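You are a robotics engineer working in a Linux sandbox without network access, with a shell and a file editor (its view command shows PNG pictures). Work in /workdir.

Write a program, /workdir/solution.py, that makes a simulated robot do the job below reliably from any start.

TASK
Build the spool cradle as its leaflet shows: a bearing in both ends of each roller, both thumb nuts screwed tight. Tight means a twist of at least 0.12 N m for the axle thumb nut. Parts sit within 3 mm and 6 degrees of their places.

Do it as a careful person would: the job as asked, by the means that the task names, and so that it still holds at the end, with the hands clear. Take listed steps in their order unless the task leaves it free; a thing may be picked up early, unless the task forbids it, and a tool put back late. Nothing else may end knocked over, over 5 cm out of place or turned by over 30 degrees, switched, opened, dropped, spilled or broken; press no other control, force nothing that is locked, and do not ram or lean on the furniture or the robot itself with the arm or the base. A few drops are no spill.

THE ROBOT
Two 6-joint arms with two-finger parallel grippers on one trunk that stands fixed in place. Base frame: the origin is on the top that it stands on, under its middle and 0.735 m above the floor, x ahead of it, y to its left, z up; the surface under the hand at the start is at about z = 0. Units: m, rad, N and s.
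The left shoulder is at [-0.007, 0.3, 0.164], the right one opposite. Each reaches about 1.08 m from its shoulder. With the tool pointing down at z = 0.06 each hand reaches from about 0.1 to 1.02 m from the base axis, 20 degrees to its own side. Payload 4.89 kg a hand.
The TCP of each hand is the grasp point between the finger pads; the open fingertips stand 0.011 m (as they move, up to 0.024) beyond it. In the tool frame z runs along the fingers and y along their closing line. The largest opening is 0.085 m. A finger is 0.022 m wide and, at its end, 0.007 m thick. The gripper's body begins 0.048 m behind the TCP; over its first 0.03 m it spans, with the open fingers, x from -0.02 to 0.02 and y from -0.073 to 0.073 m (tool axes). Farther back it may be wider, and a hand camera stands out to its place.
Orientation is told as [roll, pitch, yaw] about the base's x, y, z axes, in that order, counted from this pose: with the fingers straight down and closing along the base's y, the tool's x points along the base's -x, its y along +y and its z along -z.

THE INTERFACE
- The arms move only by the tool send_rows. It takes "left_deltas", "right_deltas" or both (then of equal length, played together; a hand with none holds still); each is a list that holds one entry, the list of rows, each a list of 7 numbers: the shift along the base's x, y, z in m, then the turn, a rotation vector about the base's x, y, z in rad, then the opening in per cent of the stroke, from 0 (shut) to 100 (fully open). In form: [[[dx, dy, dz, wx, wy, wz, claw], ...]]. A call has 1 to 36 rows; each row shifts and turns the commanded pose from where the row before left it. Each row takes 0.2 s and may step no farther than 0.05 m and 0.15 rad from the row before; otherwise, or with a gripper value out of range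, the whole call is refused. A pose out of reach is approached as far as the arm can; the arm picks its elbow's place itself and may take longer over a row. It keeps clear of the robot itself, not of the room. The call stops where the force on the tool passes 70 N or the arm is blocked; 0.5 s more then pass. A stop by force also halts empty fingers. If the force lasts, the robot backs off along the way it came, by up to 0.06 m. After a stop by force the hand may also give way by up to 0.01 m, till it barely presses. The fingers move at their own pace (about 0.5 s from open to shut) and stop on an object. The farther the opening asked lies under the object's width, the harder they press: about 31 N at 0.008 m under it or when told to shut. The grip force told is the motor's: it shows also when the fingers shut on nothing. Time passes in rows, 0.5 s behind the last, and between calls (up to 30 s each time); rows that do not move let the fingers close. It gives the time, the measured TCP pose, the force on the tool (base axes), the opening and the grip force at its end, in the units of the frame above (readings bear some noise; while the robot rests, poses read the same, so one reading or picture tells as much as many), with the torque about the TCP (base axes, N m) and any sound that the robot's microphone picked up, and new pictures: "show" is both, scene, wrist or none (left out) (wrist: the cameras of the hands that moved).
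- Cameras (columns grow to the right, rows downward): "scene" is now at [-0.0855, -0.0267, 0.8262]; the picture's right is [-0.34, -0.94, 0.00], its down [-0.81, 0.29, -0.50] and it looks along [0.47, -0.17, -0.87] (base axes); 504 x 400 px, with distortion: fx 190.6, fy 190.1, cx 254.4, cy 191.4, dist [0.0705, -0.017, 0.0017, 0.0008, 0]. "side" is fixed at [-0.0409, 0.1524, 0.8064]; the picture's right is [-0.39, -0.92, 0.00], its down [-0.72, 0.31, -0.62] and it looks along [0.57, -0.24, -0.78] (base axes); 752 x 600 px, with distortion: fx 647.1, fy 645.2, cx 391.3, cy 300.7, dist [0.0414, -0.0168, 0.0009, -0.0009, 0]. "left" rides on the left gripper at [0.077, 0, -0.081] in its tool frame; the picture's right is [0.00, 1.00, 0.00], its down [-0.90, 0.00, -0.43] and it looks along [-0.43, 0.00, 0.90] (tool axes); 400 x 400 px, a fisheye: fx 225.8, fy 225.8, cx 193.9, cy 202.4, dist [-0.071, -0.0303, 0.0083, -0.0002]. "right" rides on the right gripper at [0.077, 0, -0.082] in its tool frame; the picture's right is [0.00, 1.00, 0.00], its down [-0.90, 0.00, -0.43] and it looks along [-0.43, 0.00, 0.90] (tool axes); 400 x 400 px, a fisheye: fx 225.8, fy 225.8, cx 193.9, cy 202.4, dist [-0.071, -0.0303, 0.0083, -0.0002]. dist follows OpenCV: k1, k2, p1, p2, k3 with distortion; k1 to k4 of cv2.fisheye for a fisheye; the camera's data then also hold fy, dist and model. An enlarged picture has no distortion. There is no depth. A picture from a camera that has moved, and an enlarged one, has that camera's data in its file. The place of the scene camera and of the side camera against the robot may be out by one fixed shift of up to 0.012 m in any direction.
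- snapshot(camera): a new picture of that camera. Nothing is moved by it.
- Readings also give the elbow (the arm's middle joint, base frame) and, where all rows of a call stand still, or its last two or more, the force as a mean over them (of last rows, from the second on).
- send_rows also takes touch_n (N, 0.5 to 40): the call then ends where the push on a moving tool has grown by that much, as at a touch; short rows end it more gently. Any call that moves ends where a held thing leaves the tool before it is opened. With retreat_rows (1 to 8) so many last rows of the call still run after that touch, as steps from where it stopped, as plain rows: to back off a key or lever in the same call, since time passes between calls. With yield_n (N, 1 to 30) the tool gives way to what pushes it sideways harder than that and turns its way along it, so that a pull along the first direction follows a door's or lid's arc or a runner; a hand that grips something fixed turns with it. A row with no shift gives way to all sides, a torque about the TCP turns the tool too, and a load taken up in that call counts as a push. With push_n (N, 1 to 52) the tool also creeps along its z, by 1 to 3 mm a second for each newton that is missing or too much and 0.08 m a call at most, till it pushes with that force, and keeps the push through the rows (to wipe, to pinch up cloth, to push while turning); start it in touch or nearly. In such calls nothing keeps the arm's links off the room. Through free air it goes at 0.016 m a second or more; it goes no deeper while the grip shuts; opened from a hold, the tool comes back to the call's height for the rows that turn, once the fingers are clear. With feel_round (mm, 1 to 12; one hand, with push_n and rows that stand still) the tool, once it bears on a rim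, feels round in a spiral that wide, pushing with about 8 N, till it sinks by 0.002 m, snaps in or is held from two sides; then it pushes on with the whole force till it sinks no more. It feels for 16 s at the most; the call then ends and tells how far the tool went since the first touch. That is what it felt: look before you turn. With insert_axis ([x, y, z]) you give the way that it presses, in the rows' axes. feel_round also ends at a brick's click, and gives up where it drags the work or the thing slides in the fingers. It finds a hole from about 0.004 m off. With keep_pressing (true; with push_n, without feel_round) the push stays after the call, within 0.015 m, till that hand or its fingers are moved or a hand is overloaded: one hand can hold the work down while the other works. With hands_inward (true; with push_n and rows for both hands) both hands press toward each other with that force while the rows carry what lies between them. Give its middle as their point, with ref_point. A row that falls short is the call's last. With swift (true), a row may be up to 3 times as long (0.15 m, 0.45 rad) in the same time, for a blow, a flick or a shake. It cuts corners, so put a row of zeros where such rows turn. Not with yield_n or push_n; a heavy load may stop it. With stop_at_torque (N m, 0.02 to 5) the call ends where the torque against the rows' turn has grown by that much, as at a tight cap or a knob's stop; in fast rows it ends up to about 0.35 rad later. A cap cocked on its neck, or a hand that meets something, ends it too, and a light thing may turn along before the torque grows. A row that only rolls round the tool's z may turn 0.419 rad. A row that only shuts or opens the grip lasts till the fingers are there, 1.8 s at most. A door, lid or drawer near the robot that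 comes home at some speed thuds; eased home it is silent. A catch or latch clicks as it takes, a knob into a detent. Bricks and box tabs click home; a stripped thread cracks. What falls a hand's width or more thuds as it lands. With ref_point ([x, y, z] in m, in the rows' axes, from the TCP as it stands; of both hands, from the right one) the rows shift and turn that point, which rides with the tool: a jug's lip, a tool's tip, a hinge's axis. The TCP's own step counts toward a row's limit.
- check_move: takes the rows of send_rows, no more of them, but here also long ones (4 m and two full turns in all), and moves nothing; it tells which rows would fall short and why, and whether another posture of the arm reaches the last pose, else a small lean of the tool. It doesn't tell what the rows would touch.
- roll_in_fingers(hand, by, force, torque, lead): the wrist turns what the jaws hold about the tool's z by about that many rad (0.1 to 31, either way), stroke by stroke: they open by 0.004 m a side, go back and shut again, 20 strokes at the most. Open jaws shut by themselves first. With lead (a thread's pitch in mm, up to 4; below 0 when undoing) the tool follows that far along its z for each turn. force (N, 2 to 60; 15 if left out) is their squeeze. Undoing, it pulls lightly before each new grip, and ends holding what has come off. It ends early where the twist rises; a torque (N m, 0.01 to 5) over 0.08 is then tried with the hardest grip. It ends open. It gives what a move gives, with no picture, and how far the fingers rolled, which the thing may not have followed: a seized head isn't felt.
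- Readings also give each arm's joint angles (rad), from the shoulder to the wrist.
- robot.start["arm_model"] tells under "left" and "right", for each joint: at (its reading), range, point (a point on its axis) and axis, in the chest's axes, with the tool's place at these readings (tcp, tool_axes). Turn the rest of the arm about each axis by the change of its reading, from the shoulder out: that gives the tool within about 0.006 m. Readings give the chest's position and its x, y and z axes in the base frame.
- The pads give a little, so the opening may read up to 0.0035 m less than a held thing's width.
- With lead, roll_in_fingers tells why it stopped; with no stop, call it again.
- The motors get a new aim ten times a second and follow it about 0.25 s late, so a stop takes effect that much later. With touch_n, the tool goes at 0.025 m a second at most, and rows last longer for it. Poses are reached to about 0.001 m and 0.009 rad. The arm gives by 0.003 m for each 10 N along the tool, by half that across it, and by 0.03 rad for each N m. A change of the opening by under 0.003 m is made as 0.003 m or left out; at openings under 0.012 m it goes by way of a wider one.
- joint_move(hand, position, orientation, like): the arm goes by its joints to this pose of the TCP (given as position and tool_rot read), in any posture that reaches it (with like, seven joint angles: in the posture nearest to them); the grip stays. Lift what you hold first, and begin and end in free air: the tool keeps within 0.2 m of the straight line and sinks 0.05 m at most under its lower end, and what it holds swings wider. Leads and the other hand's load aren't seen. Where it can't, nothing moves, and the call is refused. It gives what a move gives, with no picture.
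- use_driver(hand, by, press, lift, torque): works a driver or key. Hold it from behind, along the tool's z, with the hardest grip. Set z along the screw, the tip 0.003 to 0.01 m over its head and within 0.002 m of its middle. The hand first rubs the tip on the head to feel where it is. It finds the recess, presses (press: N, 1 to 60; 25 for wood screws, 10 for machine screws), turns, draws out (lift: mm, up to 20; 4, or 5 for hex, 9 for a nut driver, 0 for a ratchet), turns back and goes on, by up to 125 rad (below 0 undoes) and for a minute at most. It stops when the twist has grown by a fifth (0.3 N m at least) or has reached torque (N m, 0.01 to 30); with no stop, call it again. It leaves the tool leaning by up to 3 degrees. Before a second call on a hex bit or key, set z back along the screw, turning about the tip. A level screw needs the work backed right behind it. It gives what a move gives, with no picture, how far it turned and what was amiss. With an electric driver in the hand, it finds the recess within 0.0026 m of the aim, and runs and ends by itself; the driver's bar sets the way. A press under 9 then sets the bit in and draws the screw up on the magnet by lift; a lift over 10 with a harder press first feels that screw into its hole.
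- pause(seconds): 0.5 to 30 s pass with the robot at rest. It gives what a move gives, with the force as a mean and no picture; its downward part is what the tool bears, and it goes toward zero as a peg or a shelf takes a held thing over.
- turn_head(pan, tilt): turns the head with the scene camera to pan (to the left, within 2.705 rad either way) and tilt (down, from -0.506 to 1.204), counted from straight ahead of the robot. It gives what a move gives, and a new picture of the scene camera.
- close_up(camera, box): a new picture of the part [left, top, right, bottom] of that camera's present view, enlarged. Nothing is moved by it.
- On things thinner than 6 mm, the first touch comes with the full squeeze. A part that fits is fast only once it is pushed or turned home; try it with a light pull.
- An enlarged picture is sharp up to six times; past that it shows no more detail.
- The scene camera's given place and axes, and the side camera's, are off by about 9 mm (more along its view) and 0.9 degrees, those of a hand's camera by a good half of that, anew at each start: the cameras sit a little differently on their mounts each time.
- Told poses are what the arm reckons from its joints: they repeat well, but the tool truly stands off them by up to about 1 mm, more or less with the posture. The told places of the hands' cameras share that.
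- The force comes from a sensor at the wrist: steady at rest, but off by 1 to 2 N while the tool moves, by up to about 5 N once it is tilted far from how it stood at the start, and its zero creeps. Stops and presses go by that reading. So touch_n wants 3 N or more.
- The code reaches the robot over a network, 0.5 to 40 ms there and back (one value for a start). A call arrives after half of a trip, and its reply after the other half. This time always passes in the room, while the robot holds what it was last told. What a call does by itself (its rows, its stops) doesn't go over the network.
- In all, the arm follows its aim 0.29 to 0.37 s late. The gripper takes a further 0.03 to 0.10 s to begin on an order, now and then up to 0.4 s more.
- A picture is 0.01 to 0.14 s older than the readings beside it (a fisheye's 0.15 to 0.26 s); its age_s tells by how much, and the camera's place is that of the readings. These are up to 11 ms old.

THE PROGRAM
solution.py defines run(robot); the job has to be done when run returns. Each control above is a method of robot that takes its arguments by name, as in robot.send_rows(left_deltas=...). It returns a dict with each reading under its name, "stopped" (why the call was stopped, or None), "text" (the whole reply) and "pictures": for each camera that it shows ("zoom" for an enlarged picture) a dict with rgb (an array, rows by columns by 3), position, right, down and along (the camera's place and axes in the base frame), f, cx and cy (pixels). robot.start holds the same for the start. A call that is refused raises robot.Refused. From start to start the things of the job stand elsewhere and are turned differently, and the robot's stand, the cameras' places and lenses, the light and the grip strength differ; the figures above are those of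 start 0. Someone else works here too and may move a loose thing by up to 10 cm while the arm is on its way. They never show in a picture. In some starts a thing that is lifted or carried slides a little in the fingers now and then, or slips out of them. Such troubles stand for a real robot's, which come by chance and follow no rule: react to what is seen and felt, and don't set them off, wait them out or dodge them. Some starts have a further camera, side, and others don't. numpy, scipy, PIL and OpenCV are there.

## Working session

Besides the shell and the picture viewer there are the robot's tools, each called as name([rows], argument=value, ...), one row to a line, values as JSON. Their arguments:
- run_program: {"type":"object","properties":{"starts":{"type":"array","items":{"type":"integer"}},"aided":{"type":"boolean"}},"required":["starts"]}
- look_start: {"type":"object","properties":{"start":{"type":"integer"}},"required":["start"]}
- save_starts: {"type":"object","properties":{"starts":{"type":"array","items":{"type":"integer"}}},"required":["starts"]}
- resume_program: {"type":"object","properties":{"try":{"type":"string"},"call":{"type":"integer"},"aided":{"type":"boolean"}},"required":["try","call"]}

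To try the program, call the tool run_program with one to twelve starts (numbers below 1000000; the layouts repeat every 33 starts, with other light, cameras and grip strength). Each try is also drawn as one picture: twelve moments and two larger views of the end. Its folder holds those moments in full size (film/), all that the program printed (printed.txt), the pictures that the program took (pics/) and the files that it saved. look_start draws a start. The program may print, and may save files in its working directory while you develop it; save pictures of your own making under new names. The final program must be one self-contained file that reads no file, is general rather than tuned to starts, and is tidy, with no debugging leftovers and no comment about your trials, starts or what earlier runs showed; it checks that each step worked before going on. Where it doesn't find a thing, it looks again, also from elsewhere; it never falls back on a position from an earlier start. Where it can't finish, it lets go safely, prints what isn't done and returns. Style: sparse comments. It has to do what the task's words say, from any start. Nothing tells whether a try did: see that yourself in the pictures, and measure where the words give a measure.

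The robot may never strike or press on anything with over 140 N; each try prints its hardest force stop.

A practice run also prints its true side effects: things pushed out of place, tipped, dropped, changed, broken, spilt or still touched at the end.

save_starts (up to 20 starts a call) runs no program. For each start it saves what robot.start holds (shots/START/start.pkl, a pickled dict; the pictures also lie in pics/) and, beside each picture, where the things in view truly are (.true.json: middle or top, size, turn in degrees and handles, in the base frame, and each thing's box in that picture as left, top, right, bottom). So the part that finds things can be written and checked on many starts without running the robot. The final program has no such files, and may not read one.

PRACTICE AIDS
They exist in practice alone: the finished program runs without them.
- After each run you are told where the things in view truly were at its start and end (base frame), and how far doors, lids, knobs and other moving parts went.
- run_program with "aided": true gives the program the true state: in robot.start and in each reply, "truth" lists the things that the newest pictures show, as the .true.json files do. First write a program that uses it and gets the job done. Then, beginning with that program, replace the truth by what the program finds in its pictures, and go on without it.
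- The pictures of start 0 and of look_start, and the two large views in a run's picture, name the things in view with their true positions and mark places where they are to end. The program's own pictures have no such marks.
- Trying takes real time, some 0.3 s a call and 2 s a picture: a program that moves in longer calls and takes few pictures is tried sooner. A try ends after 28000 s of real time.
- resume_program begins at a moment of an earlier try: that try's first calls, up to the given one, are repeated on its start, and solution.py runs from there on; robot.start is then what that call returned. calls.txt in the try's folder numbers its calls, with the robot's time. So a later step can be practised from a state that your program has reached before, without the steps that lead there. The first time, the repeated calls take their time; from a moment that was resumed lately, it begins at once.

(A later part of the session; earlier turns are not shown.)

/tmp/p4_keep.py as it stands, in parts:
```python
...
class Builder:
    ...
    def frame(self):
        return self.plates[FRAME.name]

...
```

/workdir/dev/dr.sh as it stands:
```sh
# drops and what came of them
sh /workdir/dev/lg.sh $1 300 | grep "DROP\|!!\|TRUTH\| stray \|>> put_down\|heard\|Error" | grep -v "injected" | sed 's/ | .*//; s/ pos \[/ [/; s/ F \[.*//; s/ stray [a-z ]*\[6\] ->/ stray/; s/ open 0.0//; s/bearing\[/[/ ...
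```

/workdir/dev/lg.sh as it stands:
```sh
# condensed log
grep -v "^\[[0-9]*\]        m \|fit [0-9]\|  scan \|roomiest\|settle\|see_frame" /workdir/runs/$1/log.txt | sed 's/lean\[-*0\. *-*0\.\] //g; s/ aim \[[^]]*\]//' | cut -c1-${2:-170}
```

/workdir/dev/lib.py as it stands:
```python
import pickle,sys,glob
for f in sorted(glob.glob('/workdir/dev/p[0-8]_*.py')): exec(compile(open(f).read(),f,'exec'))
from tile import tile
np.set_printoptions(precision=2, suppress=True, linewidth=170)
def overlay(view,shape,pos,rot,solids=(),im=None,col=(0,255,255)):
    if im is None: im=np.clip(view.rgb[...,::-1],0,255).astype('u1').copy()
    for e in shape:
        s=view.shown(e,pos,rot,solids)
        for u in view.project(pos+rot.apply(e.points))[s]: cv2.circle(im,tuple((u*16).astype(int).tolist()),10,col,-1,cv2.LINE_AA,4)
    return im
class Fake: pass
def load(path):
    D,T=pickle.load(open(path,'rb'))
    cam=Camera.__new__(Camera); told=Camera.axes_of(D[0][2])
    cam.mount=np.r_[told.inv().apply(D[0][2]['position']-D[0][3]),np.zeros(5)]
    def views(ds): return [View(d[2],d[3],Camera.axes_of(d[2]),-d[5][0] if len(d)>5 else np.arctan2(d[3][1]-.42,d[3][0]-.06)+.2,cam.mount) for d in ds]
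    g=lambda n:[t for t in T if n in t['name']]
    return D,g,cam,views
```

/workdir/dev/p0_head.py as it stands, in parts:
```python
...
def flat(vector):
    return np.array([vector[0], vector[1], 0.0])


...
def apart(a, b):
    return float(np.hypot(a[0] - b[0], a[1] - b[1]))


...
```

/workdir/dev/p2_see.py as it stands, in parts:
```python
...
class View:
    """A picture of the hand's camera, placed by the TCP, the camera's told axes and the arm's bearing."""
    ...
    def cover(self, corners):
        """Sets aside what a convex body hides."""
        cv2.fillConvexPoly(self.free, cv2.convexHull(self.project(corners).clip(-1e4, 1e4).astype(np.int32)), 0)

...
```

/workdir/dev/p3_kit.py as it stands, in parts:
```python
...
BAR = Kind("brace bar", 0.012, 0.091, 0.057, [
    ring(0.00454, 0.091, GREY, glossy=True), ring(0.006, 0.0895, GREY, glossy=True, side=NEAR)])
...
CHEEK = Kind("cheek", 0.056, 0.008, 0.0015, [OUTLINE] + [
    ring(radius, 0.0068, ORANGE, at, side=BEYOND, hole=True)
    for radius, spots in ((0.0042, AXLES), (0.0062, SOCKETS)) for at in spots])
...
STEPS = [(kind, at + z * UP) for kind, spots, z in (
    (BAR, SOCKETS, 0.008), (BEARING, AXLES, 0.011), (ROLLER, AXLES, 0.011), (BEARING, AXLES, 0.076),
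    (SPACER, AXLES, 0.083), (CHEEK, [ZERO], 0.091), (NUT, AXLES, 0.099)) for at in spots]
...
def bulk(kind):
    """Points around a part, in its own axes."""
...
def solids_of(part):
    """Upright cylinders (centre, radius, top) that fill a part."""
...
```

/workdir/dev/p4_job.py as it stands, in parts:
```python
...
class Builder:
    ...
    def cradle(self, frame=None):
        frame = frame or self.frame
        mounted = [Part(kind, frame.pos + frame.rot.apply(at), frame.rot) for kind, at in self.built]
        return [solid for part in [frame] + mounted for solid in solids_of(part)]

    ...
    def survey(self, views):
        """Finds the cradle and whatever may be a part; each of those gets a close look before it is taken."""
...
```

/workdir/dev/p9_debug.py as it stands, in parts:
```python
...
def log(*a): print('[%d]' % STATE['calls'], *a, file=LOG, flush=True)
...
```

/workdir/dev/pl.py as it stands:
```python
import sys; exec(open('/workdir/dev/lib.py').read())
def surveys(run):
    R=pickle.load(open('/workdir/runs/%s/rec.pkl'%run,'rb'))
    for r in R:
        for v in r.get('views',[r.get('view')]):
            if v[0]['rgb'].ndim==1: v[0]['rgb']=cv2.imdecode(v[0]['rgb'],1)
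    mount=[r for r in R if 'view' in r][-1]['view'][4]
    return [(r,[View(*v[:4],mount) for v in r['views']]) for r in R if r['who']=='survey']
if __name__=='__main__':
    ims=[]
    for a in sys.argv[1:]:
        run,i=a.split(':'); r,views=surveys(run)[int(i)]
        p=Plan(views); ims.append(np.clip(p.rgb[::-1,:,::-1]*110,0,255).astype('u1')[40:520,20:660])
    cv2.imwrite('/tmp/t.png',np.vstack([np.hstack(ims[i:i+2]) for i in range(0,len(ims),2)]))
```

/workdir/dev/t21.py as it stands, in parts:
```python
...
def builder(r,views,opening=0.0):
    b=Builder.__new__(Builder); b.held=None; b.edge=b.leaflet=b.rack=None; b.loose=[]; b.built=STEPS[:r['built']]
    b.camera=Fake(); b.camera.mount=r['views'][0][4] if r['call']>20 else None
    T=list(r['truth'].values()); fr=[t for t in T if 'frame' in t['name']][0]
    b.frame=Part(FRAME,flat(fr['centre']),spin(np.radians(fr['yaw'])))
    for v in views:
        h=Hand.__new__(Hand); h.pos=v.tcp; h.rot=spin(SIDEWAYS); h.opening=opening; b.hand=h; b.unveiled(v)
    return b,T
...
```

run_program(starts=[136,143,139,140], aided=true)

```text
start 136: the program ran to its end; ended at 934 s after 512 calls; force stops 0; side effects: none; picture: runs/048_start136/film.png
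truly, at the start (base frame, m): cradle frame middle [0.553, -0.172, 0.055], turned -16.0 degrees; sealed roller bearing middle [0.663, 0.024, 0.015], turned -162.0 degrees; sealed roller bearing middle [0.623, 0.011, 0.015], turned -162.0 degrees; sealed roller bearing middle [0.675, -0.016, 0.015], turned -162.0 degrees; sealed roller bearing middle [0.635, -0.029, 0.015], turned -162.0 degrees; flanged roller middle [0.357, -0.182, 0.036], turned 32.0 degrees; axle spacer middle [0.455, -0.158, 0.004], turned 56.0 degrees; brace bar middle [0.692, -0.069, 0.051], turned -162.0 degrees; flanged roller middle [0.247, 0.029, 0.036], turned 4.0 degrees; axle spacer middle [0.461, -0.045, 0.004], turned -91.0 degrees; brace bar middle [0.652, -0.082, 0.051], turned -162.0 degrees; cradle cheek middle [0.528, -0.025, 0.004], turned 94.0 degrees; axle thumb nut middle [0.353, 0.053, 0.007], turned 125.0 degrees; axle thumb nut middle [0.22, -0.218, 0.007], turned -177.0 degrees; spool cradle leaflet middle [0.517, -0.356, 0.133], turned -174.0 degrees; bearing rack middle [0.658, -0.029, 0.011], turned -162.0 degrees
truly, at the end (base frame, m): cradle frame middle [0.554, -0.172, 0.055], turned -16.0 degrees; sealed roller bearing middle [0.663, 0.024, 0.015], turned -162.0 degrees; sealed roller bearing middle [0.623, 0.011, 0.015], turned -162.0 degrees; sealed roller bearing middle [0.676, -0.016, 0.015], turned -162.0 degrees; sealed roller bearing middle [0.636, -0.029, 0.015], turned -162.0 degrees; flanged roller middle [0.357, -0.182, 0.036], turned 32.0 degrees; axle spacer middle [0.455, -0.158, 0.004], turned 56.0 degrees; brace bar middle [0.564, -0.191, 0.054], turned 110.0 degrees; flanged roller middle [0.247, 0.029, 0.036], turned 4.0 degrees; axle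 spacer middle [0.461, -0.045, 0.004], turned -91.0 degrees; brace bar middle [0.527, -0.252, 0.006], turned 96.0 degrees; cradle cheek middle [0.528, -0.025, 0.004], turned 94.0 degrees; axle thumb nut middle [0.353, 0.053, 0.007], turned 125.0 degrees; axle thumb nut middle [0.22, -0.218, 0.007], turned -177.0 degrees; bearing rack middle [0.658, -0.029, 0.011], turned -162.0 degrees; spool cradle leaflet middle [0.517, -0.356, 0.133], turned -174.0 degrees
Stopped: no brace bar is to be seen
Not fitted: brace bar, bearing, bearing, roller, roller, bearing, bearing, spacer, spacer, cheek, thumb nut, thumb nut

start 143: the program ran to its end; ended at 2634 s after 1551 calls; force stops 0; side effects: none; picture: runs/048_start143/film.png
truly, at the start (base frame, m): cradle frame middle [0.386, -0.152, 0.055], turned 54.0 degrees; sealed roller bearing middle [0.688, -0.136, 0.015], turned 164.0 degrees; sealed roller bearing middle [0.648, -0.124, 0.015], turned 164.0 degrees; sealed roller bearing middle [0.677, -0.176, 0.015], turned 164.0 degrees; sealed roller bearing middle [0.636, -0.165, 0.015], turned 164.0 degrees; flanged roller middle [0.266, 0.05, 0.036], turned -143.0 degrees; axle spacer middle [0.265, -0.038, 0.004], turned 92.0 degrees; brace bar middle [0.661, -0.23, 0.051], turned 164.0 degrees; flanged roller middle [0.238, -0.168, 0.036], turned -113.0 degrees; axle spacer middle [0.246, -0.112, 0.004], turned 46.0 degrees; brace bar middle [0.621, -0.218, 0.051], turned 164.0 degrees; cradle cheek middle [0.385, 0.045, 0.004], turned 11.0 degrees; axle thumb nut middle [0.518, -0.154, 0.007], turned -97.0 degrees; axle thumb nut middle [0.161, -0.04, 0.007], turned -51.0 degrees; bearing rack middle [0.654, -0.177, 0.011], turned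 164.0 degrees; square fan middle [0.85, -0.245, 0.005], turned 175.0 degrees
truly, at the end (base frame, m): cradle frame middle [0.541, -0.067, 0.059], turned 130.0 degrees; sealed roller bearing middle [0.567, -0.102, 0.017], turned 135.0 degrees; sealed roller bearing middle [0.502, -0.041, 0.081], turned 143.0 degrees; sealed roller bearing middle [0.51, -0.034, 0.017], turned -55.0 degrees; sealed roller bearing middle [0.547, -0.022, 0.004], turned 129.0 degrees; flanged roller middle [0.562, -0.106, 0.049], turned -136.0 degrees; axle spacer middle [0.265, -0.038, 0.004], turned 92.0 degrees; brace bar middle [0.542, -0.046, 0.06], turned -131.0 degrees; flanged roller middle [0.506, -0.038, 0.049], turned -36.0 degrees; axle spacer middle [0.246, -0.112, 0.004], turned 46.0 degrees; brace bar middle [0.561, -0.069, 0.06], turned -35.0 degrees; cradle cheek middle [0.385, 0.045, 0.004], turned 11.0 degrees; axle thumb nut middle [0.508, -0.152, 0.007], turned -152.0 degrees; axle thumb nut middle [0.161, -0.04, 0.007], turned -51.0 degrees; bearing rack middle [0.654, -0.177, 0.011], turned 164.0 degrees; bed probe middle [0.826, -0.005, 0.01], turned -180.0 degrees
Stopped: the fingers met something over the fallen bearing
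Not fitted: bearing, spacer, spacer, cheek, thumb nut, thumb nut

start 139: the program ran to its end; ended at 1760 s after 1039 calls; force stops 0; side effects: none; picture: runs/048_start139/film.png
truly, at the start (base frame, m): cradle frame middle [0.421, -0.166, 0.055], turned 46.0 degrees; sealed roller bearing middle [0.655, 0.014, 0.015], turned -176.0 degrees; sealed roller bearing middle [0.613, 0.012, 0.015], turned -176.0 degrees; sealed roller bearing middle [0.658, -0.027, 0.015], turned -176.0 degrees; sealed roller bearing middle [0.616, -0.03, 0.015], turned -176.0 degrees; flanged roller middle [0.177, -0.176, 0.036], turned 151.0 degrees; axle spacer middle [0.274, -0.028, 0.004], turned -130.0 degrees; brace bar middle [0.662, -0.083, 0.051], turned -176.0 degrees; flanged roller middle [0.496, -0.054, 0.036], turned -115.0 degrees; axle spacer middle [0.341, 0.001, 0.004], turned 114.0 degrees; brace bar middle [0.62, -0.086, 0.051], turned -176.0 degrees; cradle cheek middle [0.504, 0.021, 0.004], turned -3.0 degrees; axle thumb nut middle [0.241, -0.164, 0.007], turned -163.0 degrees; axle thumb nut middle [0.345, -0.044, 0.007], turned -28.0 degrees; spool cradle leaflet middle [0.392, -0.406, 0.133], turned 163.0 degrees; bearing rack middle [0.637, -0.036, 0.011], turned -176.0 degrees
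truly, at the end (base frame, m): 
Stopped: no roller is to be seen
Not fitted: roller, bearing, bearing, spacer, spacer, cheek, thumb nut, thumb nut

start 140: the program ran to its end; ended at 1001 s after 594 calls; force stops 0; side effects: none; picture: runs/048_start140/film.png
truly, at the start (base frame, m): cradle frame middle [0.499, -0.093, 0.055], turned 105.0 degrees; sealed roller bearing middle [0.7, -0.062, 0.015], turned 147.0 degrees; sealed roller bearing middle [0.665, -0.039, 0.015], turned 147.0 degrees; sealed roller bearing middle [0.677, -0.097, 0.015], turned 147.0 degrees; sealed roller bearing middle [0.642, -0.074, 0.015], turned 147.0 degrees; flanged roller middle [0.241, -0.126, 0.036], turned -41.0 degrees; axle spacer middle [0.56, 0.055, 0.004], turned 169.0 degrees; brace bar middle [0.647, -0.144, 0.051], turned 147.0 degrees; flanged roller middle [0.207, 0.002, 0.036], turned -98.0 degrees; axle spacer middle [0.483, 0.073, 0.004], turned 143.0 degrees; brace bar middle [0.612, -0.121, 0.051], turned 147.0 degrees; cradle cheek middle [0.37, -0.033, 0.004], turned -104.0 degrees; axle thumb nut middle [0.232, -0.201, 0.007], turned -105.0 degrees; axle thumb nut middle [0.342, 0.106, 0.007], turned -172.0 degrees; spool cradle leaflet middle [0.535, -0.357, 0.133], turned -168.0 degrees; bearing rack middle [0.656, -0.091, 0.011], turned 147.0 degrees
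truly, at the end (base frame, m): cradle frame middle [0.5, -0.096, 0.055], turned 104.0 degrees; sealed roller bearing middle [0.7, -0.062, 0.015], turned 147.0 degrees; sealed roller bearing middle [0.665, -0.039, 0.015], turned 147.0 degrees; sealed roller bearing middle [0.501, -0.141, 0.015], turned 135.0 degrees; sealed roller bearing middle [0.479, -0.055, 0.015], turned 156.0 degrees; flanged roller middle [0.479, -0.056, 0.047], turned -5.0 degrees; axle spacer middle [0.56, 0.055, 0.004], turned 169.0 degrees; brace bar middle [0.518, -0.106, 0.054], turned 172.0 degrees; flanged roller middle [0.343, -0.003, 0.023], turned -79.0 degrees; axle spacer middle [0.483, 0.073, 0.004], turned 143.0 degrees; brace bar middle [0.51, -0.077, 0.054], turned 89.0 degrees; cradle cheek middle [0.37, -0.033, 0.004], turned -105.0 degrees; axle thumb nut middle [0.232, -0.201, 0.007], turned -105.0 degrees; axle thumb nut middle [0.342, 0.106, 0.007], turned -172.0 degrees; green grease pot middle [0.055, 0.135, 0.03], turned 90.0 degrees; spool cradle leaflet middle [0.535, -0.357, 0.133], turned -168.0 degrees
Stopped: no roller is to be seen
Not fitted: roller, bearing, bearing, spacer, spacer, cheek, thumb nut, thumb nut
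```

```bash
cd /workdir; for s in 136 143 139 140; do echo "== $s"; sh dev/dr.sh 048_start$s 150 | head -${N:-30}; done
```

```text
== 136
[45] ## DROP brace bar [ 564.1 -189.1 209.1]
[58] TRUTH bar[692 -69 51]/0 bar[ 527 -252 6]/90
[71] stray (brace bar [ 527.4 -251. 0. ] 0.1187) 
[71] !! there is no room to take the fallen brace bar [ 525.6 -172.1 152.4]
[84] TRUTH bar[692 -69 51]/0 bar[ 527 -252 6]/90
[97] stray (brace bar [ 527.4 -251. 0. ] 0.1187) 
[97] !! there is no room to take the fallen brace bar [ 525.9 -170.2 153. ]
[110] TRUTH bar[692 -69 51]/0 bar[ 527 -252 6]/90
[140] !! no brace bar is to be seen [ 564.3 -190. 151.9]
[153] TRUTH bar[ 564 -191 54]/0 bar[ 527 -252 6]/90
[166] stray (brace bar [ 527.2 -251.1 0. ] 0.1187) 
[166] !! there is no room to take the fallen brace bar [ 528.2 -168.9 152.8]
[179] TRUTH bar[ 564 -191 54]/0 bar[ 527 -252 6]/90
[192] stray (brace bar [ 526.8 -251. 0. ] 0.1187) 
[192] !! there is no room to take the fallen brace bar [ 523.2 -170.9 152.8]
[205] TRUTH bar[ 564 -191 54]/0 bar[ 527 -252 6]/90
[228] stray (brace bar [ 527.2 -251.1 0. ] 0.1187) 
[228] !! there is no room to take the fallen brace bar [ 514.6 -157.2 153. ]
[241] TRUTH bar[ 564 -191 54]/0 bar[ 527 -252 6]/90
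[264] stray (brace bar [ 527.2 -251. 0. ] 0.1187) 
[264] !! there is no room to take the fallen brace bar [664.2 -95.1 153.5]
[277] TRUTH bar[ 564 -191 54]/0 bar[ 527 -252 6]/90
[298] stray (brace bar [ 527.2 -251.1 0. ] 0.1187) 
[298] !! there is no room to take the fallen brace bar [671.9 -94.9 153.1]
[311] TRUTH bar[ 564 -191 54]/0 bar[ 527 -252 6]/90
[336] stray (brace bar [ 527.4 -251.1 0. ] 0.1187) 
[336] !! there is no room to take the fallen brace bar [ 590.1 -147. 152.6]
[349] TRUTH bar[ 564 -191 54]/0 bar[ 527 -252 6]/90
[372] stray (brace bar [ 527. -251.1 0. ] 0.1187) 
[372] !! there is no room to take the fallen brace bar [643.7 -81.2 152.8]
== 143
[43] ## DROP brace bar [ 439.3 -159.4 124.5]
[57] TRUTH bar[ 661 -230 51]/0 bar[ 462 -136 11]/83
[74] stray (brace bar [ 462.2 -135.6 0. ] 2.6347) 
[78] >> put_down
[84] @ send_rows {} ['heard: thud'] [0.5404, -0.0205, 0.0462] [-0.3, -0.3, 0.3] [0.0, -0.01, 0.04] 0.0203
[98] TRUTH bar[ 661 -230 51]/0 bar[541 -84 6]/90
[110] stray None 
[132] !! no brace bar is to be seen [ 406.4 -148.6 151.9]
[145] TRUTH bar[ 407 -148 54]/0 bar[541 -84 6]/90
[158] stray (brace bar [542. -84.7 0. ] 1.5903) 
[162] >> put_down
[166] ## DROP brace bar [539.5 -22.5 181.2]
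[179] TRUTH bar[ 407 -148 54]/0 bar[ 578 -199 6]/90
[196] stray None 
[196] !! no brace bar is to be seen [508.2 -71.1 153.1]
[209] TRUTH bar[ 407 -148 54]/0 bar[ 578 -199 6]/90
[228] stray None 
[228] !! no brace bar is to be seen [ 505.9 -103. 153.1]
[241] TRUTH bar[ 407 -148 54]/0 bar[ 578 -199 6]/90
[260] stray (brace bar [ 578.6 -199.4 0. ] 1.4954) 
[263] >> put_down
[284] TRUTH bar[ 407 -148 54]/0 bar[565 -41 6]/90
[303] stray None 
[303] !! no brace bar is to be seen [234.9 -73.2 153.2]
[316] TRUTH bar[ 407 -148 54]/0 bar[565 -41 6]/90
[339] stray None 
[339] !! no brace bar is to be seen [313.1 -9. 152.6]
[352] TRUTH bar[ 407 -148 54]/0 bar[565 -41 6]/90
[369] stray None 
[369] !! no brace bar is to be seen [258.2 -15.5 153.6]
== 139
[80] ## DROP bearing [572.3 -55. 59.4]
[94] TRUTH 
[161] ## DROP bearing [ 370.9 -188.7 151.5]
[174] TRUTH 
[196] stray (bearing [ 388.1 -172.9 8. ] None) 
[201] !! the fingers missed the bearing [ 379. -178.4 35.1]
[215] TRUTH 
[237] stray (bearing [ 403. -166.4 8. ] None) 
[244] !! the fingers missed the bearing [ 393.2 -165.6 39.3]
[258] TRUTH 
[333] ## DROP roller [ 336.4 -138. 207.9]
[346] TRUTH 
[361] stray (roller [365.4 -78.9 0. ] 1.1400) 
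[365] >> put_down
[366] !!  (stopped in row 6 : the held thing left the tool; the commanded pose is now the measured one) [366.5 -76.2 123.7]
[380] TRUTH 
[395] stray (roller [341.1 -97.4 0. ] 1.1400) 
[399] >> put_down
[419] TRUTH 
[463] !! the roller did not go into its place [ 384.6 -166.7 95.3]
[470] !! the roller did not go into its place [ 384.4 -166.7 95.1]
[471] >> put_down
[490] TRUTH 
[511] !! the roller did not go into its place [ 384.4 -166.7 95.6]
[512] >> put_down
[531] TRUTH 
[550] !! the roller did not go into its place [ 383.9 -166. 95.8]
[551] >> put_down
[570] TRUTH 
[588] !! the roller did not go into its place [ 385.1 -166.8 95.6]
== 140
[41] ## DROP brace bar [546.3 -91.5 124.7]
[55] TRUTH bar[ 647 -144 51]/0 bar[564 -68 6]/90
[70] stray (brace bar [564.8 -68.6 0. ] 2.4448) 
[73] >> put_down
[75] @ send_rows {} ['heard: thud', 'stopped in row 13 : the held thing left the tool; the commanded pose is now the measured one'] [0.4221, -0.15, 0.
[75] !!  (stopped in row 13 : the held thing left the tool; the commanded pose is now the measured one) [ 422.1 -150. 185.3]
[88] TRUTH bar[ 647 -144 51]/0 bar[ 389 -148 6]/90
[103] stray (brace bar [ 388.6 -148.5 0. ] 1.6141) 
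[108] >> put_down
[128] TRUTH bar[ 647 -144 51]/0 bar[ 340 -160 46]/180
[169] ## DROP brace bar [ 517.5 -103.5 118.7]12
[303] ## DROP roller [346.7 -65.7 116. ]
[317] TRUTH [700 -62 15]/0 [665 -39 15]/0 [ 501 -141 15]/0 [479 -55 15]/0 roller[479 -56 47]/0 roller[345 -1 23]/83
[329] stray (roller [348. -1.2 0. ] 0.4750) 
[334] !! the fingers missed the roller [367.3 8.7 33.2]
[348] TRUTH [700 -62 15]/0 [665 -39 15]/0 [ 501 -141 15]/0 [479 -55 15]/0 roller[479 -56 47]/0 roller[345 -1 23]/83
[356] stray (roller [348. -1.2 0. ] 0.3800) 
[361] !! the fingers missed the roller [368.5 7.1 32.8]
[375] TRUTH [700 -62 15]/0 [665 -39 15]/0 [ 501 -141 15]/0 [479 -55 15]/0 roller[479 -56 47]/0 roller[344 -2 23]/83
[392] stray (roller [345.7 -3.4 0. ] 0.3800) 
[397] !! the fingers missed the roller [365.8 4.6 33. ]
[411] TRUTH [700 -62 15]/0 [665 -39 15]/0 [ 501 -141 15]/0 [479 -55 15]/0 roller[479 -56 47]/0 roller[344 -3 23]/83
[419] stray (roller [345.7 -3.2 0. ] 0.3800) 
[424] !! the fingers missed the roller [365.9 4.8 33.6]
[438] TRUTH [700 -62 15]/0 [665 -39 15]/0 [ 501 -141 15]/0 [479 -55 15]/0 roller[479 -56 47]/0 roller[343 -3 23]/83
[446] stray (roller [346. -3.7 0. ] 0.3800) 
[451] !! the fingers missed the roller [366.5 4.5 33.4]
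[465] TRUTH [700 -62 15]/0 [665 -39 15]/0 [ 501 -141 15]/0 [479 -55 15]/0 roller[479 -56 47]/0 roller[343 -3 23]/83
[479] stray None 
[479] !! no roller is to be seen [ 523.7 -147. 152.5]
```

```bash
cd /workdir; cat > dev/f.sh <<'E'
# sh dev/f.sh RUN FROM TO [WIDTH]
grep -v "fit [0-9]\|  scan \|settle\|        m " /workdir/runs/$1/log.txt | awk -F'[][]' -v a=$2 -v b=$3 '$2>=a && $2<=b' | sed "s/lean\[-*0\. *-*0\.\] //g; s/ aim \[[^]]*\]//; s/ | .*//; s/  */ /g" | cut -c1-${4:-150}
E
sh dev/f.sh 048_start140 317 334; echo; sh dev/f.sh 048_start139 158 300 170
```

```text
[317] TRUTH bearing[700 -62 15]/0 bearing[665 -39 15]/0 bearing[ 501 -141 15]/0 bearing[479 -55 15]/0 roller[479 -56 47]/0 roller[345 -1 23]/83
[317] survey [6] -> [6] (frame [498. -96. 0.] yaw105.0)(rack [654. -90. 0.] yaw147.0)thumb nut[ 230. -202.] thumb nut[340. 107.] spacer[483. 73.] spac
[319] see_frame -1.5708 0.1530 -> None (frame [499.6 -95.4 0. ] yaw104.4)
[321] lower 0.0780 4 [ 0. 0. -23.7] -> 0.0782 pos [ 500.8 -140.5 101.9] F [-0.3 -0.3 -0.1] open 10.8 
[322] feel_seat roller [-44. 10. 11.] -> None 
[322] muster roller [-44. 10. 11.] -> False 
[322] suspects roller [6] [23] -> [[0.39361012, [340. 0. 20.]], [0.05018142, [370. 30. 20.]], [0.05011367, [ 234. -194. 7.]]] 
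[325] see_stray roller [340. 0. 0.] -> [(roller [348. -1.2 0. ] 0.4750), 0.5759] 
[327] see_stray roller [370. 30. 8.] -> [(roller [357.4 12.9 8. ] None), 0.4861] 
[329] see_stray roller [ 234. -194. 0.] -> [(roller [ 228.3 -192.9 0. ] None), 0.3427] 
[329] stray roller [6] -> (roller [348. -1.2 0. ] 0.4750) 
[329] >> retrieve (roller [348. -1.2 0. ] 0.4750)
[329] roomiest [[358.8 4.4 10. ], 0.4750, 0.8000] room 1.3
[329] roomiest [[337.1 -6.8 10. ], -2.6666, 0] room 2.0
[329] roomiest [[358.8 4.4 10. ], 0.4750, 0.4000] room 1.6
[329] roomiest [[348. -1.2 10. ], -1.0958, 0] room 2.0
[332] lower 0.0100 5 [ 10. 0. -23.] -> 0.0098 pos [367.3 8.8 33. ] F [2.8 0.8 0.8] open 44.0 
[334] !! the fingers missed the roller pos [367.3 8.7 33.2] F [2.5 0.8 0.9] open 40.4 
[334] >> recover roller [-44. 10. 11.] 2

[158] carry [ 382.8 -190. 11. ] -2.6930 -> None pos [593.4 -5.7 59.9] F [ 0.3 0.3 -0.4] open 22.1 
[161] ## DROP bearing [ 370.9 -188.7 151.5] open 0.0
[161] !! the hand did not get through (injected) pos [ 370.9 -188.7 151.5] F [ 0.4 0.1 -0.6] open 0.0 injected
[161] >> recover bearing [-44. 10. 11.] 1
[174] TRUTH 
[174] survey [6] -> [6] (frame [ 420. -164. 0.] yaw48.0)(rack [634. -36. 0.] yaw-177.0)thumb nut[344. -44.] thumb nut[ 240. -165.] roller[ 178. -174.] roller[495. -54.] s
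[174] roomiest [[612.7 -30.1 10. ], -0.7279, 0] room 5.0
[176] roomiest [[654.6 -27.9 10. ], -2.2688, 0] room 5.0
[178] roomiest [[610.5 11.8 10. ], -2.2456, 0] room 5.0
[180] roomiest [[652.4 14. 10. ], -2.2174, 0] room 5.0
[182] roomiest [[576. -53. 1.5], -3.1391, 0] room 1.2
[184] roomiest None room -inf
[184] roomiest [[ 583. -350. 1.5], 1.2933, 0.6000] room -1.7
[190] see_frame -1.5708 0.1530 -> None (frame [ 420.6 -164.9 0. ] yaw46.1)
[192] lower 0.1040 4 [ 0. 0. -23.7] -> 0.1042 pos [ 383.2 -189.5 127.9] F [ 0.2 -0.3 -0.2] open 10.9 
[193] feel_seat bearing [-44. 10. 11.] -> None 
[193] muster bearing [-44. 10. 11.] -> False 
[193] suspects bearing [6] [23] -> [5] 
[196] see_stray bearing [ 384. -172. 8.] -> [(bearing [ 388.1 -172.9 8. ] None), 1.1000] 
[196] stray bearing [6] -> (bearing [ 388.1 -172.9 8. ] None) 
[196] >> retrieve (bearing [ 388.1 -172.9 8. ] None)
[196] roomiest [[ 388.1 -172.9 9.5], -0.8382, 0] room -3.8
[196] roomiest [[ 388.1 -172.9 9.5], -2.6708, 0.8000] room -1.2
[199] lower 0.0095 5 [ 10. 0. -23.7] -> 0.0097 pos [ 379. -178.2 33.4] F [-1.1 1.7 -1.5] open 34.1 
[201] !! the fingers missed the bearing pos [ 379. -178.4 35.1] F [-1. 1.6 -1.8] open 30.4 
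[201] >> recover bearing [-44. 10. 11.] 2
[215] TRUTH 
[215] survey [6] -> [6] (frame [ 420. -156. 0.] yaw39.0)(rack [634. -36. 0.] yaw-177.0)thumb nut[344. -44.] thumb nut[ 240. -165.] roller[ 178. -174.] roller[495. -54.] s
[215] roomiest [[612.7 -30.1 10. ], -0.7279, 0] room 5.0
[217] roomiest [[654.6 -27.9 10. ], -2.2688, 0] room 5.0
[219] roomiest [[610.5 11.8 10. ], -2.2456, 0] room 5.0
[221] roomiest [[652.4 14. 10. ], -2.2174, 0] room 5.0
[223] roomiest [[575. -53. 1.5], -3.1398, 0] room 2.1
[225] roomiest None room -inf
[225] roomiest [[ 568. -345. 1.5], 1.2848, 0.6000] room -2.0
[231] see_frame -1.5708 0.1530 -> None (frame [ 420.9 -157.2 0. ] yaw39.7)
[233] lower 0.1040 4 [ 0. 0. -23.7] -> 0.1034 pos [ 380.7 -177.1 127.1] F [-0.3 -0.1 0.4] open 10.9 
[234] feel_seat bearing [-44. 10. 11.] -> None 
[234] muster bearing [-44. 10. 11.] -> False 
[234] suspects bearing [6] [23] -> [6] 
[237] see_stray bearing [ 402. -166. 8.] -> [(bearing [ 403. -166.4 8. ] None), 1.1000] 
[237] stray bearing [6] -> (bearing [ 403. -166.4 8. ] None) 
[237] >> retrieve (bearing [ 403. -166.4 8. ] None)
[237] roomiest [[ 403. -166.4 9.5], -1.0767, 0] room -12.2
[237] roomiest [[ 403. -166.4 9.5], -3.1711, 0.8000] room -4.6
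[241] lower 0.0095 5 [ 10. 0. -23.7] -> 0.0143 pos [ 393.2 -165.7 38.1] F [-1.9 0.8 -2.1] open 34.1 stopped in row
[244] !! the fingers missed the bearing pos [ 393.2 -165.6 39.3] F [-2. 0.5 -1.2] open 29.9 
[244] >> recover bearing [-44. 10. 11.] 3
[258] TRUTH 
[258] survey [6] -> [6] (frame [ 424. -146. 0.] yaw36.0)(rack [634. -36. 0.] yaw-177.0)thumb nut[344. -44.] thumb nut[ 240. -165.] roller[ 174. -176.] roller[494. -55.] s
[258] roomiest [[612.7 -30.1 10. ], -0.7279, 0] room 5.0
[260] roomiest [[654.6 -27.9 10. ], -2.2688, 0] room 5.0
[262] roomiest [[610.5 11.8 10. ], -2.2456, 0] room 5.0
[264] roomiest [[652.4 14. 10. ], -2.2174, 0] room 5.0
[266] roomiest [[576. -53. 1.5], -3.1391, 0] room 1.2
[271] see_frame -1.5708 0.1530 -> None (frame [ 425.3 -146.7 0. ] yaw37.6)
[273] lower 0.1040 4 [ 0. 0. -23.7] -> 0.1044 pos [ 385.1 -165.6 128.1] F [-0.1 -0.2 0.1] open 10.9 
[274] feel_seat bearing [-44. 10. 11.] -> None 
[274] muster bearing [-44. 10. 11.] -> False 
[274] >> mount bearing [-44. 10. 11.]
[274] roomiest [[654.8 14.1 10. ], -1.6923, 0] room 4.7
[276] roomiest [[655.2 14.1 10. ], -1.6921, 0] room 4.4
[278] lower 0.0100 5 [ 0. 0. -23.7] -> 0.0101 pos [655.7 14.1 33.8] F [-0.4 -0.3 -0.2] open 34.1 
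[281] grasp (bearing [654.6 14.5 11. ] yaw0.0) 0.0220 -> None open 21.6
[281] roomiest [[ 384.3 -165.6 101. ], -0.5736, 0] room 16.3
[283] carry [ 384.3 -165.6 11. ] -0.5736 -> None pos [567.7 -43.1 60. ] F [ 0.1 -0.5 -0.3] open 21.6 
[286] see_frame -0.5736 0.1517 -> None (frame [ 425.3 -146.6 0. ] yaw37.8)
[288] see_held -> None (bearing [ 0.2 0. -23. ] yaw96.9) open 21.6
[290] lower 0.0980 13 [ 0.2 0. -23. ] -> 0.1054 pos [ 385.2 -166.3 128.4] F [ 0. -0.2 0. ] open 20.3 stopped in row
[296] see_frame -0.5731 0.1530 -> None (frame [ 425.2 -146.8 0. ] yaw37.9)
```

```bash
cd /workdir; sh dev/f.sh 048_start143 69 110 230; sh dev/f.sh 048_start143 255 303 230 | grep -v "see_frame\|feel_seat\|muster"
```

```text
[69] feel_seat brace bar [ 15. -15. 8.] -> None 
[69] muster brace bar [ 15. -15. 8.] -> False 
[69] suspects brace bar [6] [18] -> [[0.18049347, [ 484. -134. 7.]], [0.12606534, [ 458. -124. 20.]]] 
[72] see_stray brace bar [ 484. -134. 0.] -> [(brace bar [ 473.1 -142. 0. ] 2.6585), 0.6921] 
[74] see_stray brace bar [ 458. -124. 0.] -> [(brace bar [ 462.2 -135.6 0. ] 2.6347), 0.8494] 
[74] stray brace bar [6] -> (brace bar [ 462.2 -135.6 0. ] 2.6347) 
[74] >> retrieve (brace bar [ 462.2 -135.6 0. ] 2.6347)
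[74] roomiest [[ 454.3 -131.2 1.5], -0.5069, 0.8000] room 5.4
[74] roomiest [[ 454.3 -131.2 1.5], -0.5069, 0] room -4.3
[74] roomiest [[ 470.2 -140. 1.5], -0.5069, 0.4000] room 14.9
[77] lower 0.0015 5 [ 10. 0. -23.7] -> 0.0013 pos [ 462.6 -135.8 25. ] F [-1.1 0.6 -0.4] open 23.7 
[78] grasp (brace bar [ 422.5 -113.5 6. ] lean[43.7 78.7] yaw-29.0) 0.0120 -> None open 11.7
[78] >> put_down
[78] roomiest [[540.1 -30.2 22.1], -1.5800, -0.7698] room 115.3
[82] lower 0.0395 4 [ 13.3 0. -13.7] -> 0.0457 pos [540.4 -20.5 46.2] F [-0.3 -0.4 1.3] open 11.7 stopped in row
[84] @ send_rows {} ['heard: thud'] [0.5404, -0.0205, 0.0462] [-0.3, -0.3, 0.3] [0.0, -0.01, 0.04] 0.0203
[98] TRUTH bar[ 661 -230 51]/0 bar[541 -84 6]/90
[98] survey [6] -> [6] (frame [ 384. -152. 0.] yaw54.0)(rack [ 650. -176. 0.] yaw162.0)brace bar[540. -40.] thumb nut[159. -38.] thumb nut[ 518. -154.] roller[ 238. -166.] roller[267. 51.] spacer[265. -38.] spacer[ 244. -111.] bea
[98] roomiest [[540. -40. 57.], -1.5800, 0] room 79.7
[100] roomiest [[ 614.6 -217.1 62. ], -0.4047, 0] room 17.3
[102] roomiest [[ 654.5 -230. 62. ], -0.3867, 0] room 17.7
[107] see_frame -1.5708 0.1530 -> None (frame [ 385.7 -151.7 0. ] yaw53.5)
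[109] lower 0.0940 4 [ 0. 0. -23.7] -> 0.0947 pos [ 406.9 -148.3 118.4] F [ 1. -0.2 0.5] open 10.9 
[110] feel_seat brace bar [ 15. -15. 8.] -> None 
[110] muster brace bar [ 15. -15. 8.] -> False 
[110] suspects brace bar [6] [19] -> [] 
[110] stray brace bar [6] -> None 
[110] >> mount brace bar [ 15. -15. 8.]
[110] roomiest [[ 660.6 -230. 62. ], -1.6914, 0] room 42.0
[256] see_stray brace bar [ 226. -164. 0.] -> [(brace bar [ 227.4 -152.6 0. ] 1.1156), 0.3600] 
[258] see_stray brace bar [ 500. -158. 0.] -> [(brace bar [ 489.1 -148.7 0. ] 3.0857), 0.1362] 
[260] see_stray brace bar [ 578. -200. 0.] -> [(brace bar [ 578.6 -199.4 0. ] 1.4954), 0.6068] 
[260] stray brace bar [6] -> (brace bar [ 578.6 -199.4 0. ] 1.4954) 
[260] >> retrieve (brace bar [ 578.6 -199.4 0. ] 1.4954)
[260] roomiest None room -inf
[260] roomiest [[ 580.4 -176.7 1.5], -1.6462, 0] room 2.8
[260] roomiest [[ 581.4 -163.1 1.5], 1.4954, 0.4000] room 3.1
[262] lower 0.0015 5 [ 0. 0. -23.7] -> 0.0013 pos [ 580.8 -177. 25. ] F [ 1. -0.4 0.5] open 23.9 
[263] grasp (brace bar [ 582.1 -154. 6. ] lean[89.7 -6.8] yaw-94.3) 0.0120 -> None open 12.0
[263] >> put_down
[263] roomiest [[560. -40. 0.], 1.3158, 0.8000] room 73.7
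[268] lower 0.0001 4 [ 22.5 0. -18.9] -> 0.0060 pos [566.4 -18.6 25. ] F [ 1.2 -1. 1.5] open 11.7 stopped in row
[284] TRUTH bar[ 407 -148 54]/0 bar[565 -41 6]/90
[284] survey [6] -> [6] (frame [ 384. -152. 0.] yaw54.0)(rack [ 652. -176. 0.] yaw162.0)thumb nut[ 504. -158.] thumb nut[159. -38.] roller[ 234. -169.] roller[267. 51.] spacer[ 245. -112.] spacer[265. -38.] cheek[384. 46.]
[284] roomiest [[ 616.6 -217.1 62. ], -0.4032, 0] room 17.3
[286] roomiest [[ 656.5 -230. 62. ], -0.3853, 0] room 17.7
[293] lower 0.0940 4 [ 0. 0. -23.7] -> 0.0937 pos [ 388.8 -173.1 117.4] F [ 0.9 -0.6 0.6] open 10.9 
[294] suspects brace bar [6] [19] -> [[0.083777174, [ 508. -182. 7.]], [0.080366895, [ 494. -132. 7.]], [0.068456866, [ 520. -142. 20.]], [0.062210165, [ 234. -150. 20.]]] 
[297] see_stray brace bar [ 508. -182. 0.] -> [(brace bar [ 497.8 -188.6 0. ] 1.4479), 0.1783] 
[299] see_stray brace bar [ 494. -132. 0.] -> [(brace bar [ 482.4 -136.4 0. ] 2.4686), 0.2078] 
[301] see_stray brace bar [ 520. -142. 0.] -> [(brace bar [ 520.6 -130.6 0. ] 0.9732), 0.1705] 
[303] see_stray brace bar [ 234. -150. 0.] -> [(brace bar [ 240.4 -156.6 0. ] 1.4242), 0.4663] 
[303] stray brace bar [6] -> None 
[303] >> mount brace bar [-15. -15. 8.]
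[303] !! no brace bar is to be seen pos [234.9 -73.2 153.2] F [ 1.1 -0.2 0.1] open 60.1 
[303] >> recover brace bar [-15. -15. 8.] 5
```

```bash
cd /workdir; python3 dev/pl.py 048_start143:2 048_start143:7 048_start143:4 048_start143:0
```

```text
(no output)
```

View /tmp/t.png

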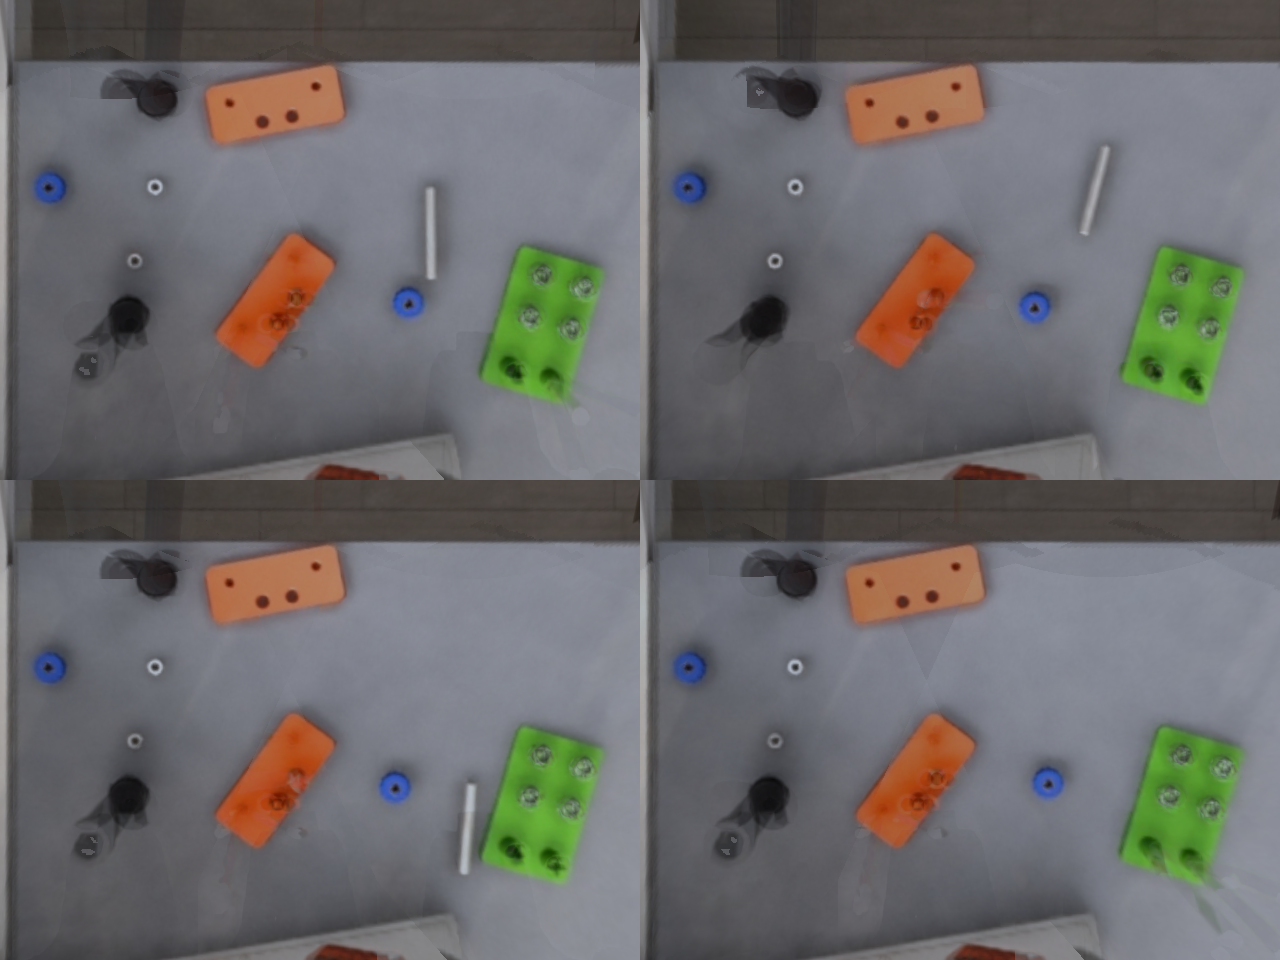

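```bash
cd /workdir; cat > dev/t36.py <<'E'
# cache of lost-part cases
import sys,os; sys.path.insert(0,'/workdir/dev'); from t21 import *
from multiprocessing import Pool
cv2.setNumThreads(1)
def one(run):
    S=surveys(run); r0,v0=S[0]; seen=set(); n=0
    if r0['call']>30: return
    for r,views in S:
        if r['call']<45 or not r['truth'] or not any('frame' in t['name'] for t in r['truth'].values()): continue
        b,T=builder(r,views); kind=STEPS[r['built']][0]
        if kind is CHEEK: continue
        mine=[t for t in T if KEY[kind.name] in t['name']]
        b.survey(views)
        up=lambda p:any(apart(p.pos,t['centre'])<0.008 and (t['tilt']<4 or t['tilt']>176) for t in mine)
        b.loose=[p for p in b.loose if p.kind is not kind or up(p)]
        known=b.cradle()+[s for p in b.loose if p.kind is kind for s in solids_of(p)]
        lost=[t for t in mine if not any(apart(s[0],t['centre'])<0.008 and s[2]>0.006 and (t['tilt']<4 or t['tilt']>176) for s in known)]
        lost=[t for t in lost if not (kind is BAR and (t['tilt']<4 or t['tilt']>176)) and t['centre'][1]>-.38]
        if not lost: continue
        key=str(np.round(lost[0]['centre'],2))
        if key in seen: continue
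        seen.add(key)
        earlier=[View(*v[:4],b.camera.mount) for v in r0['views']]
        for v in earlier:
            for t in r0['truth'].values():
                if KEY[kind.name] in t['name']: v.cover(flat(t['centre'])+1.1*bulk(kind))
        pack=lambda vs:[({k:x for k,x in v.picture.items() if k!='truth'},v.tcp,v.told,v.bearing,b.camera.mount,np.packbits(v.free)) for v in vs]
        pickle.dump(dict(run=run,call=r['call'],kind=kind.name,t=lost[0],views=pack(views),earlier=pack(earlier),known=known,edge=b.edge,leaflet=b.leaflet,frame=b.frame[1:],built=r['built']),open('/tmp/cases/%s_%04d.pkl'%(run,r['call']),'wb'))
os.makedirs('/tmp/cases',exist_ok=True)
runs=[d for d in sorted(os.listdir('/workdir/runs')) if os.path.exists('/workdir/runs/%s/rec.pkl'%d) and d[:3] in sys.argv[1:]]
with Pool(2) as P: P.map(one,runs,1)
E
time python3 dev/t36.py 040 041 045 046 047 048 2>&1 | tail -5; ls /tmp/cases | wc -l
```

```text
35
real	4m17.482s
user	7m12.143s
sys	0m3.716s
```

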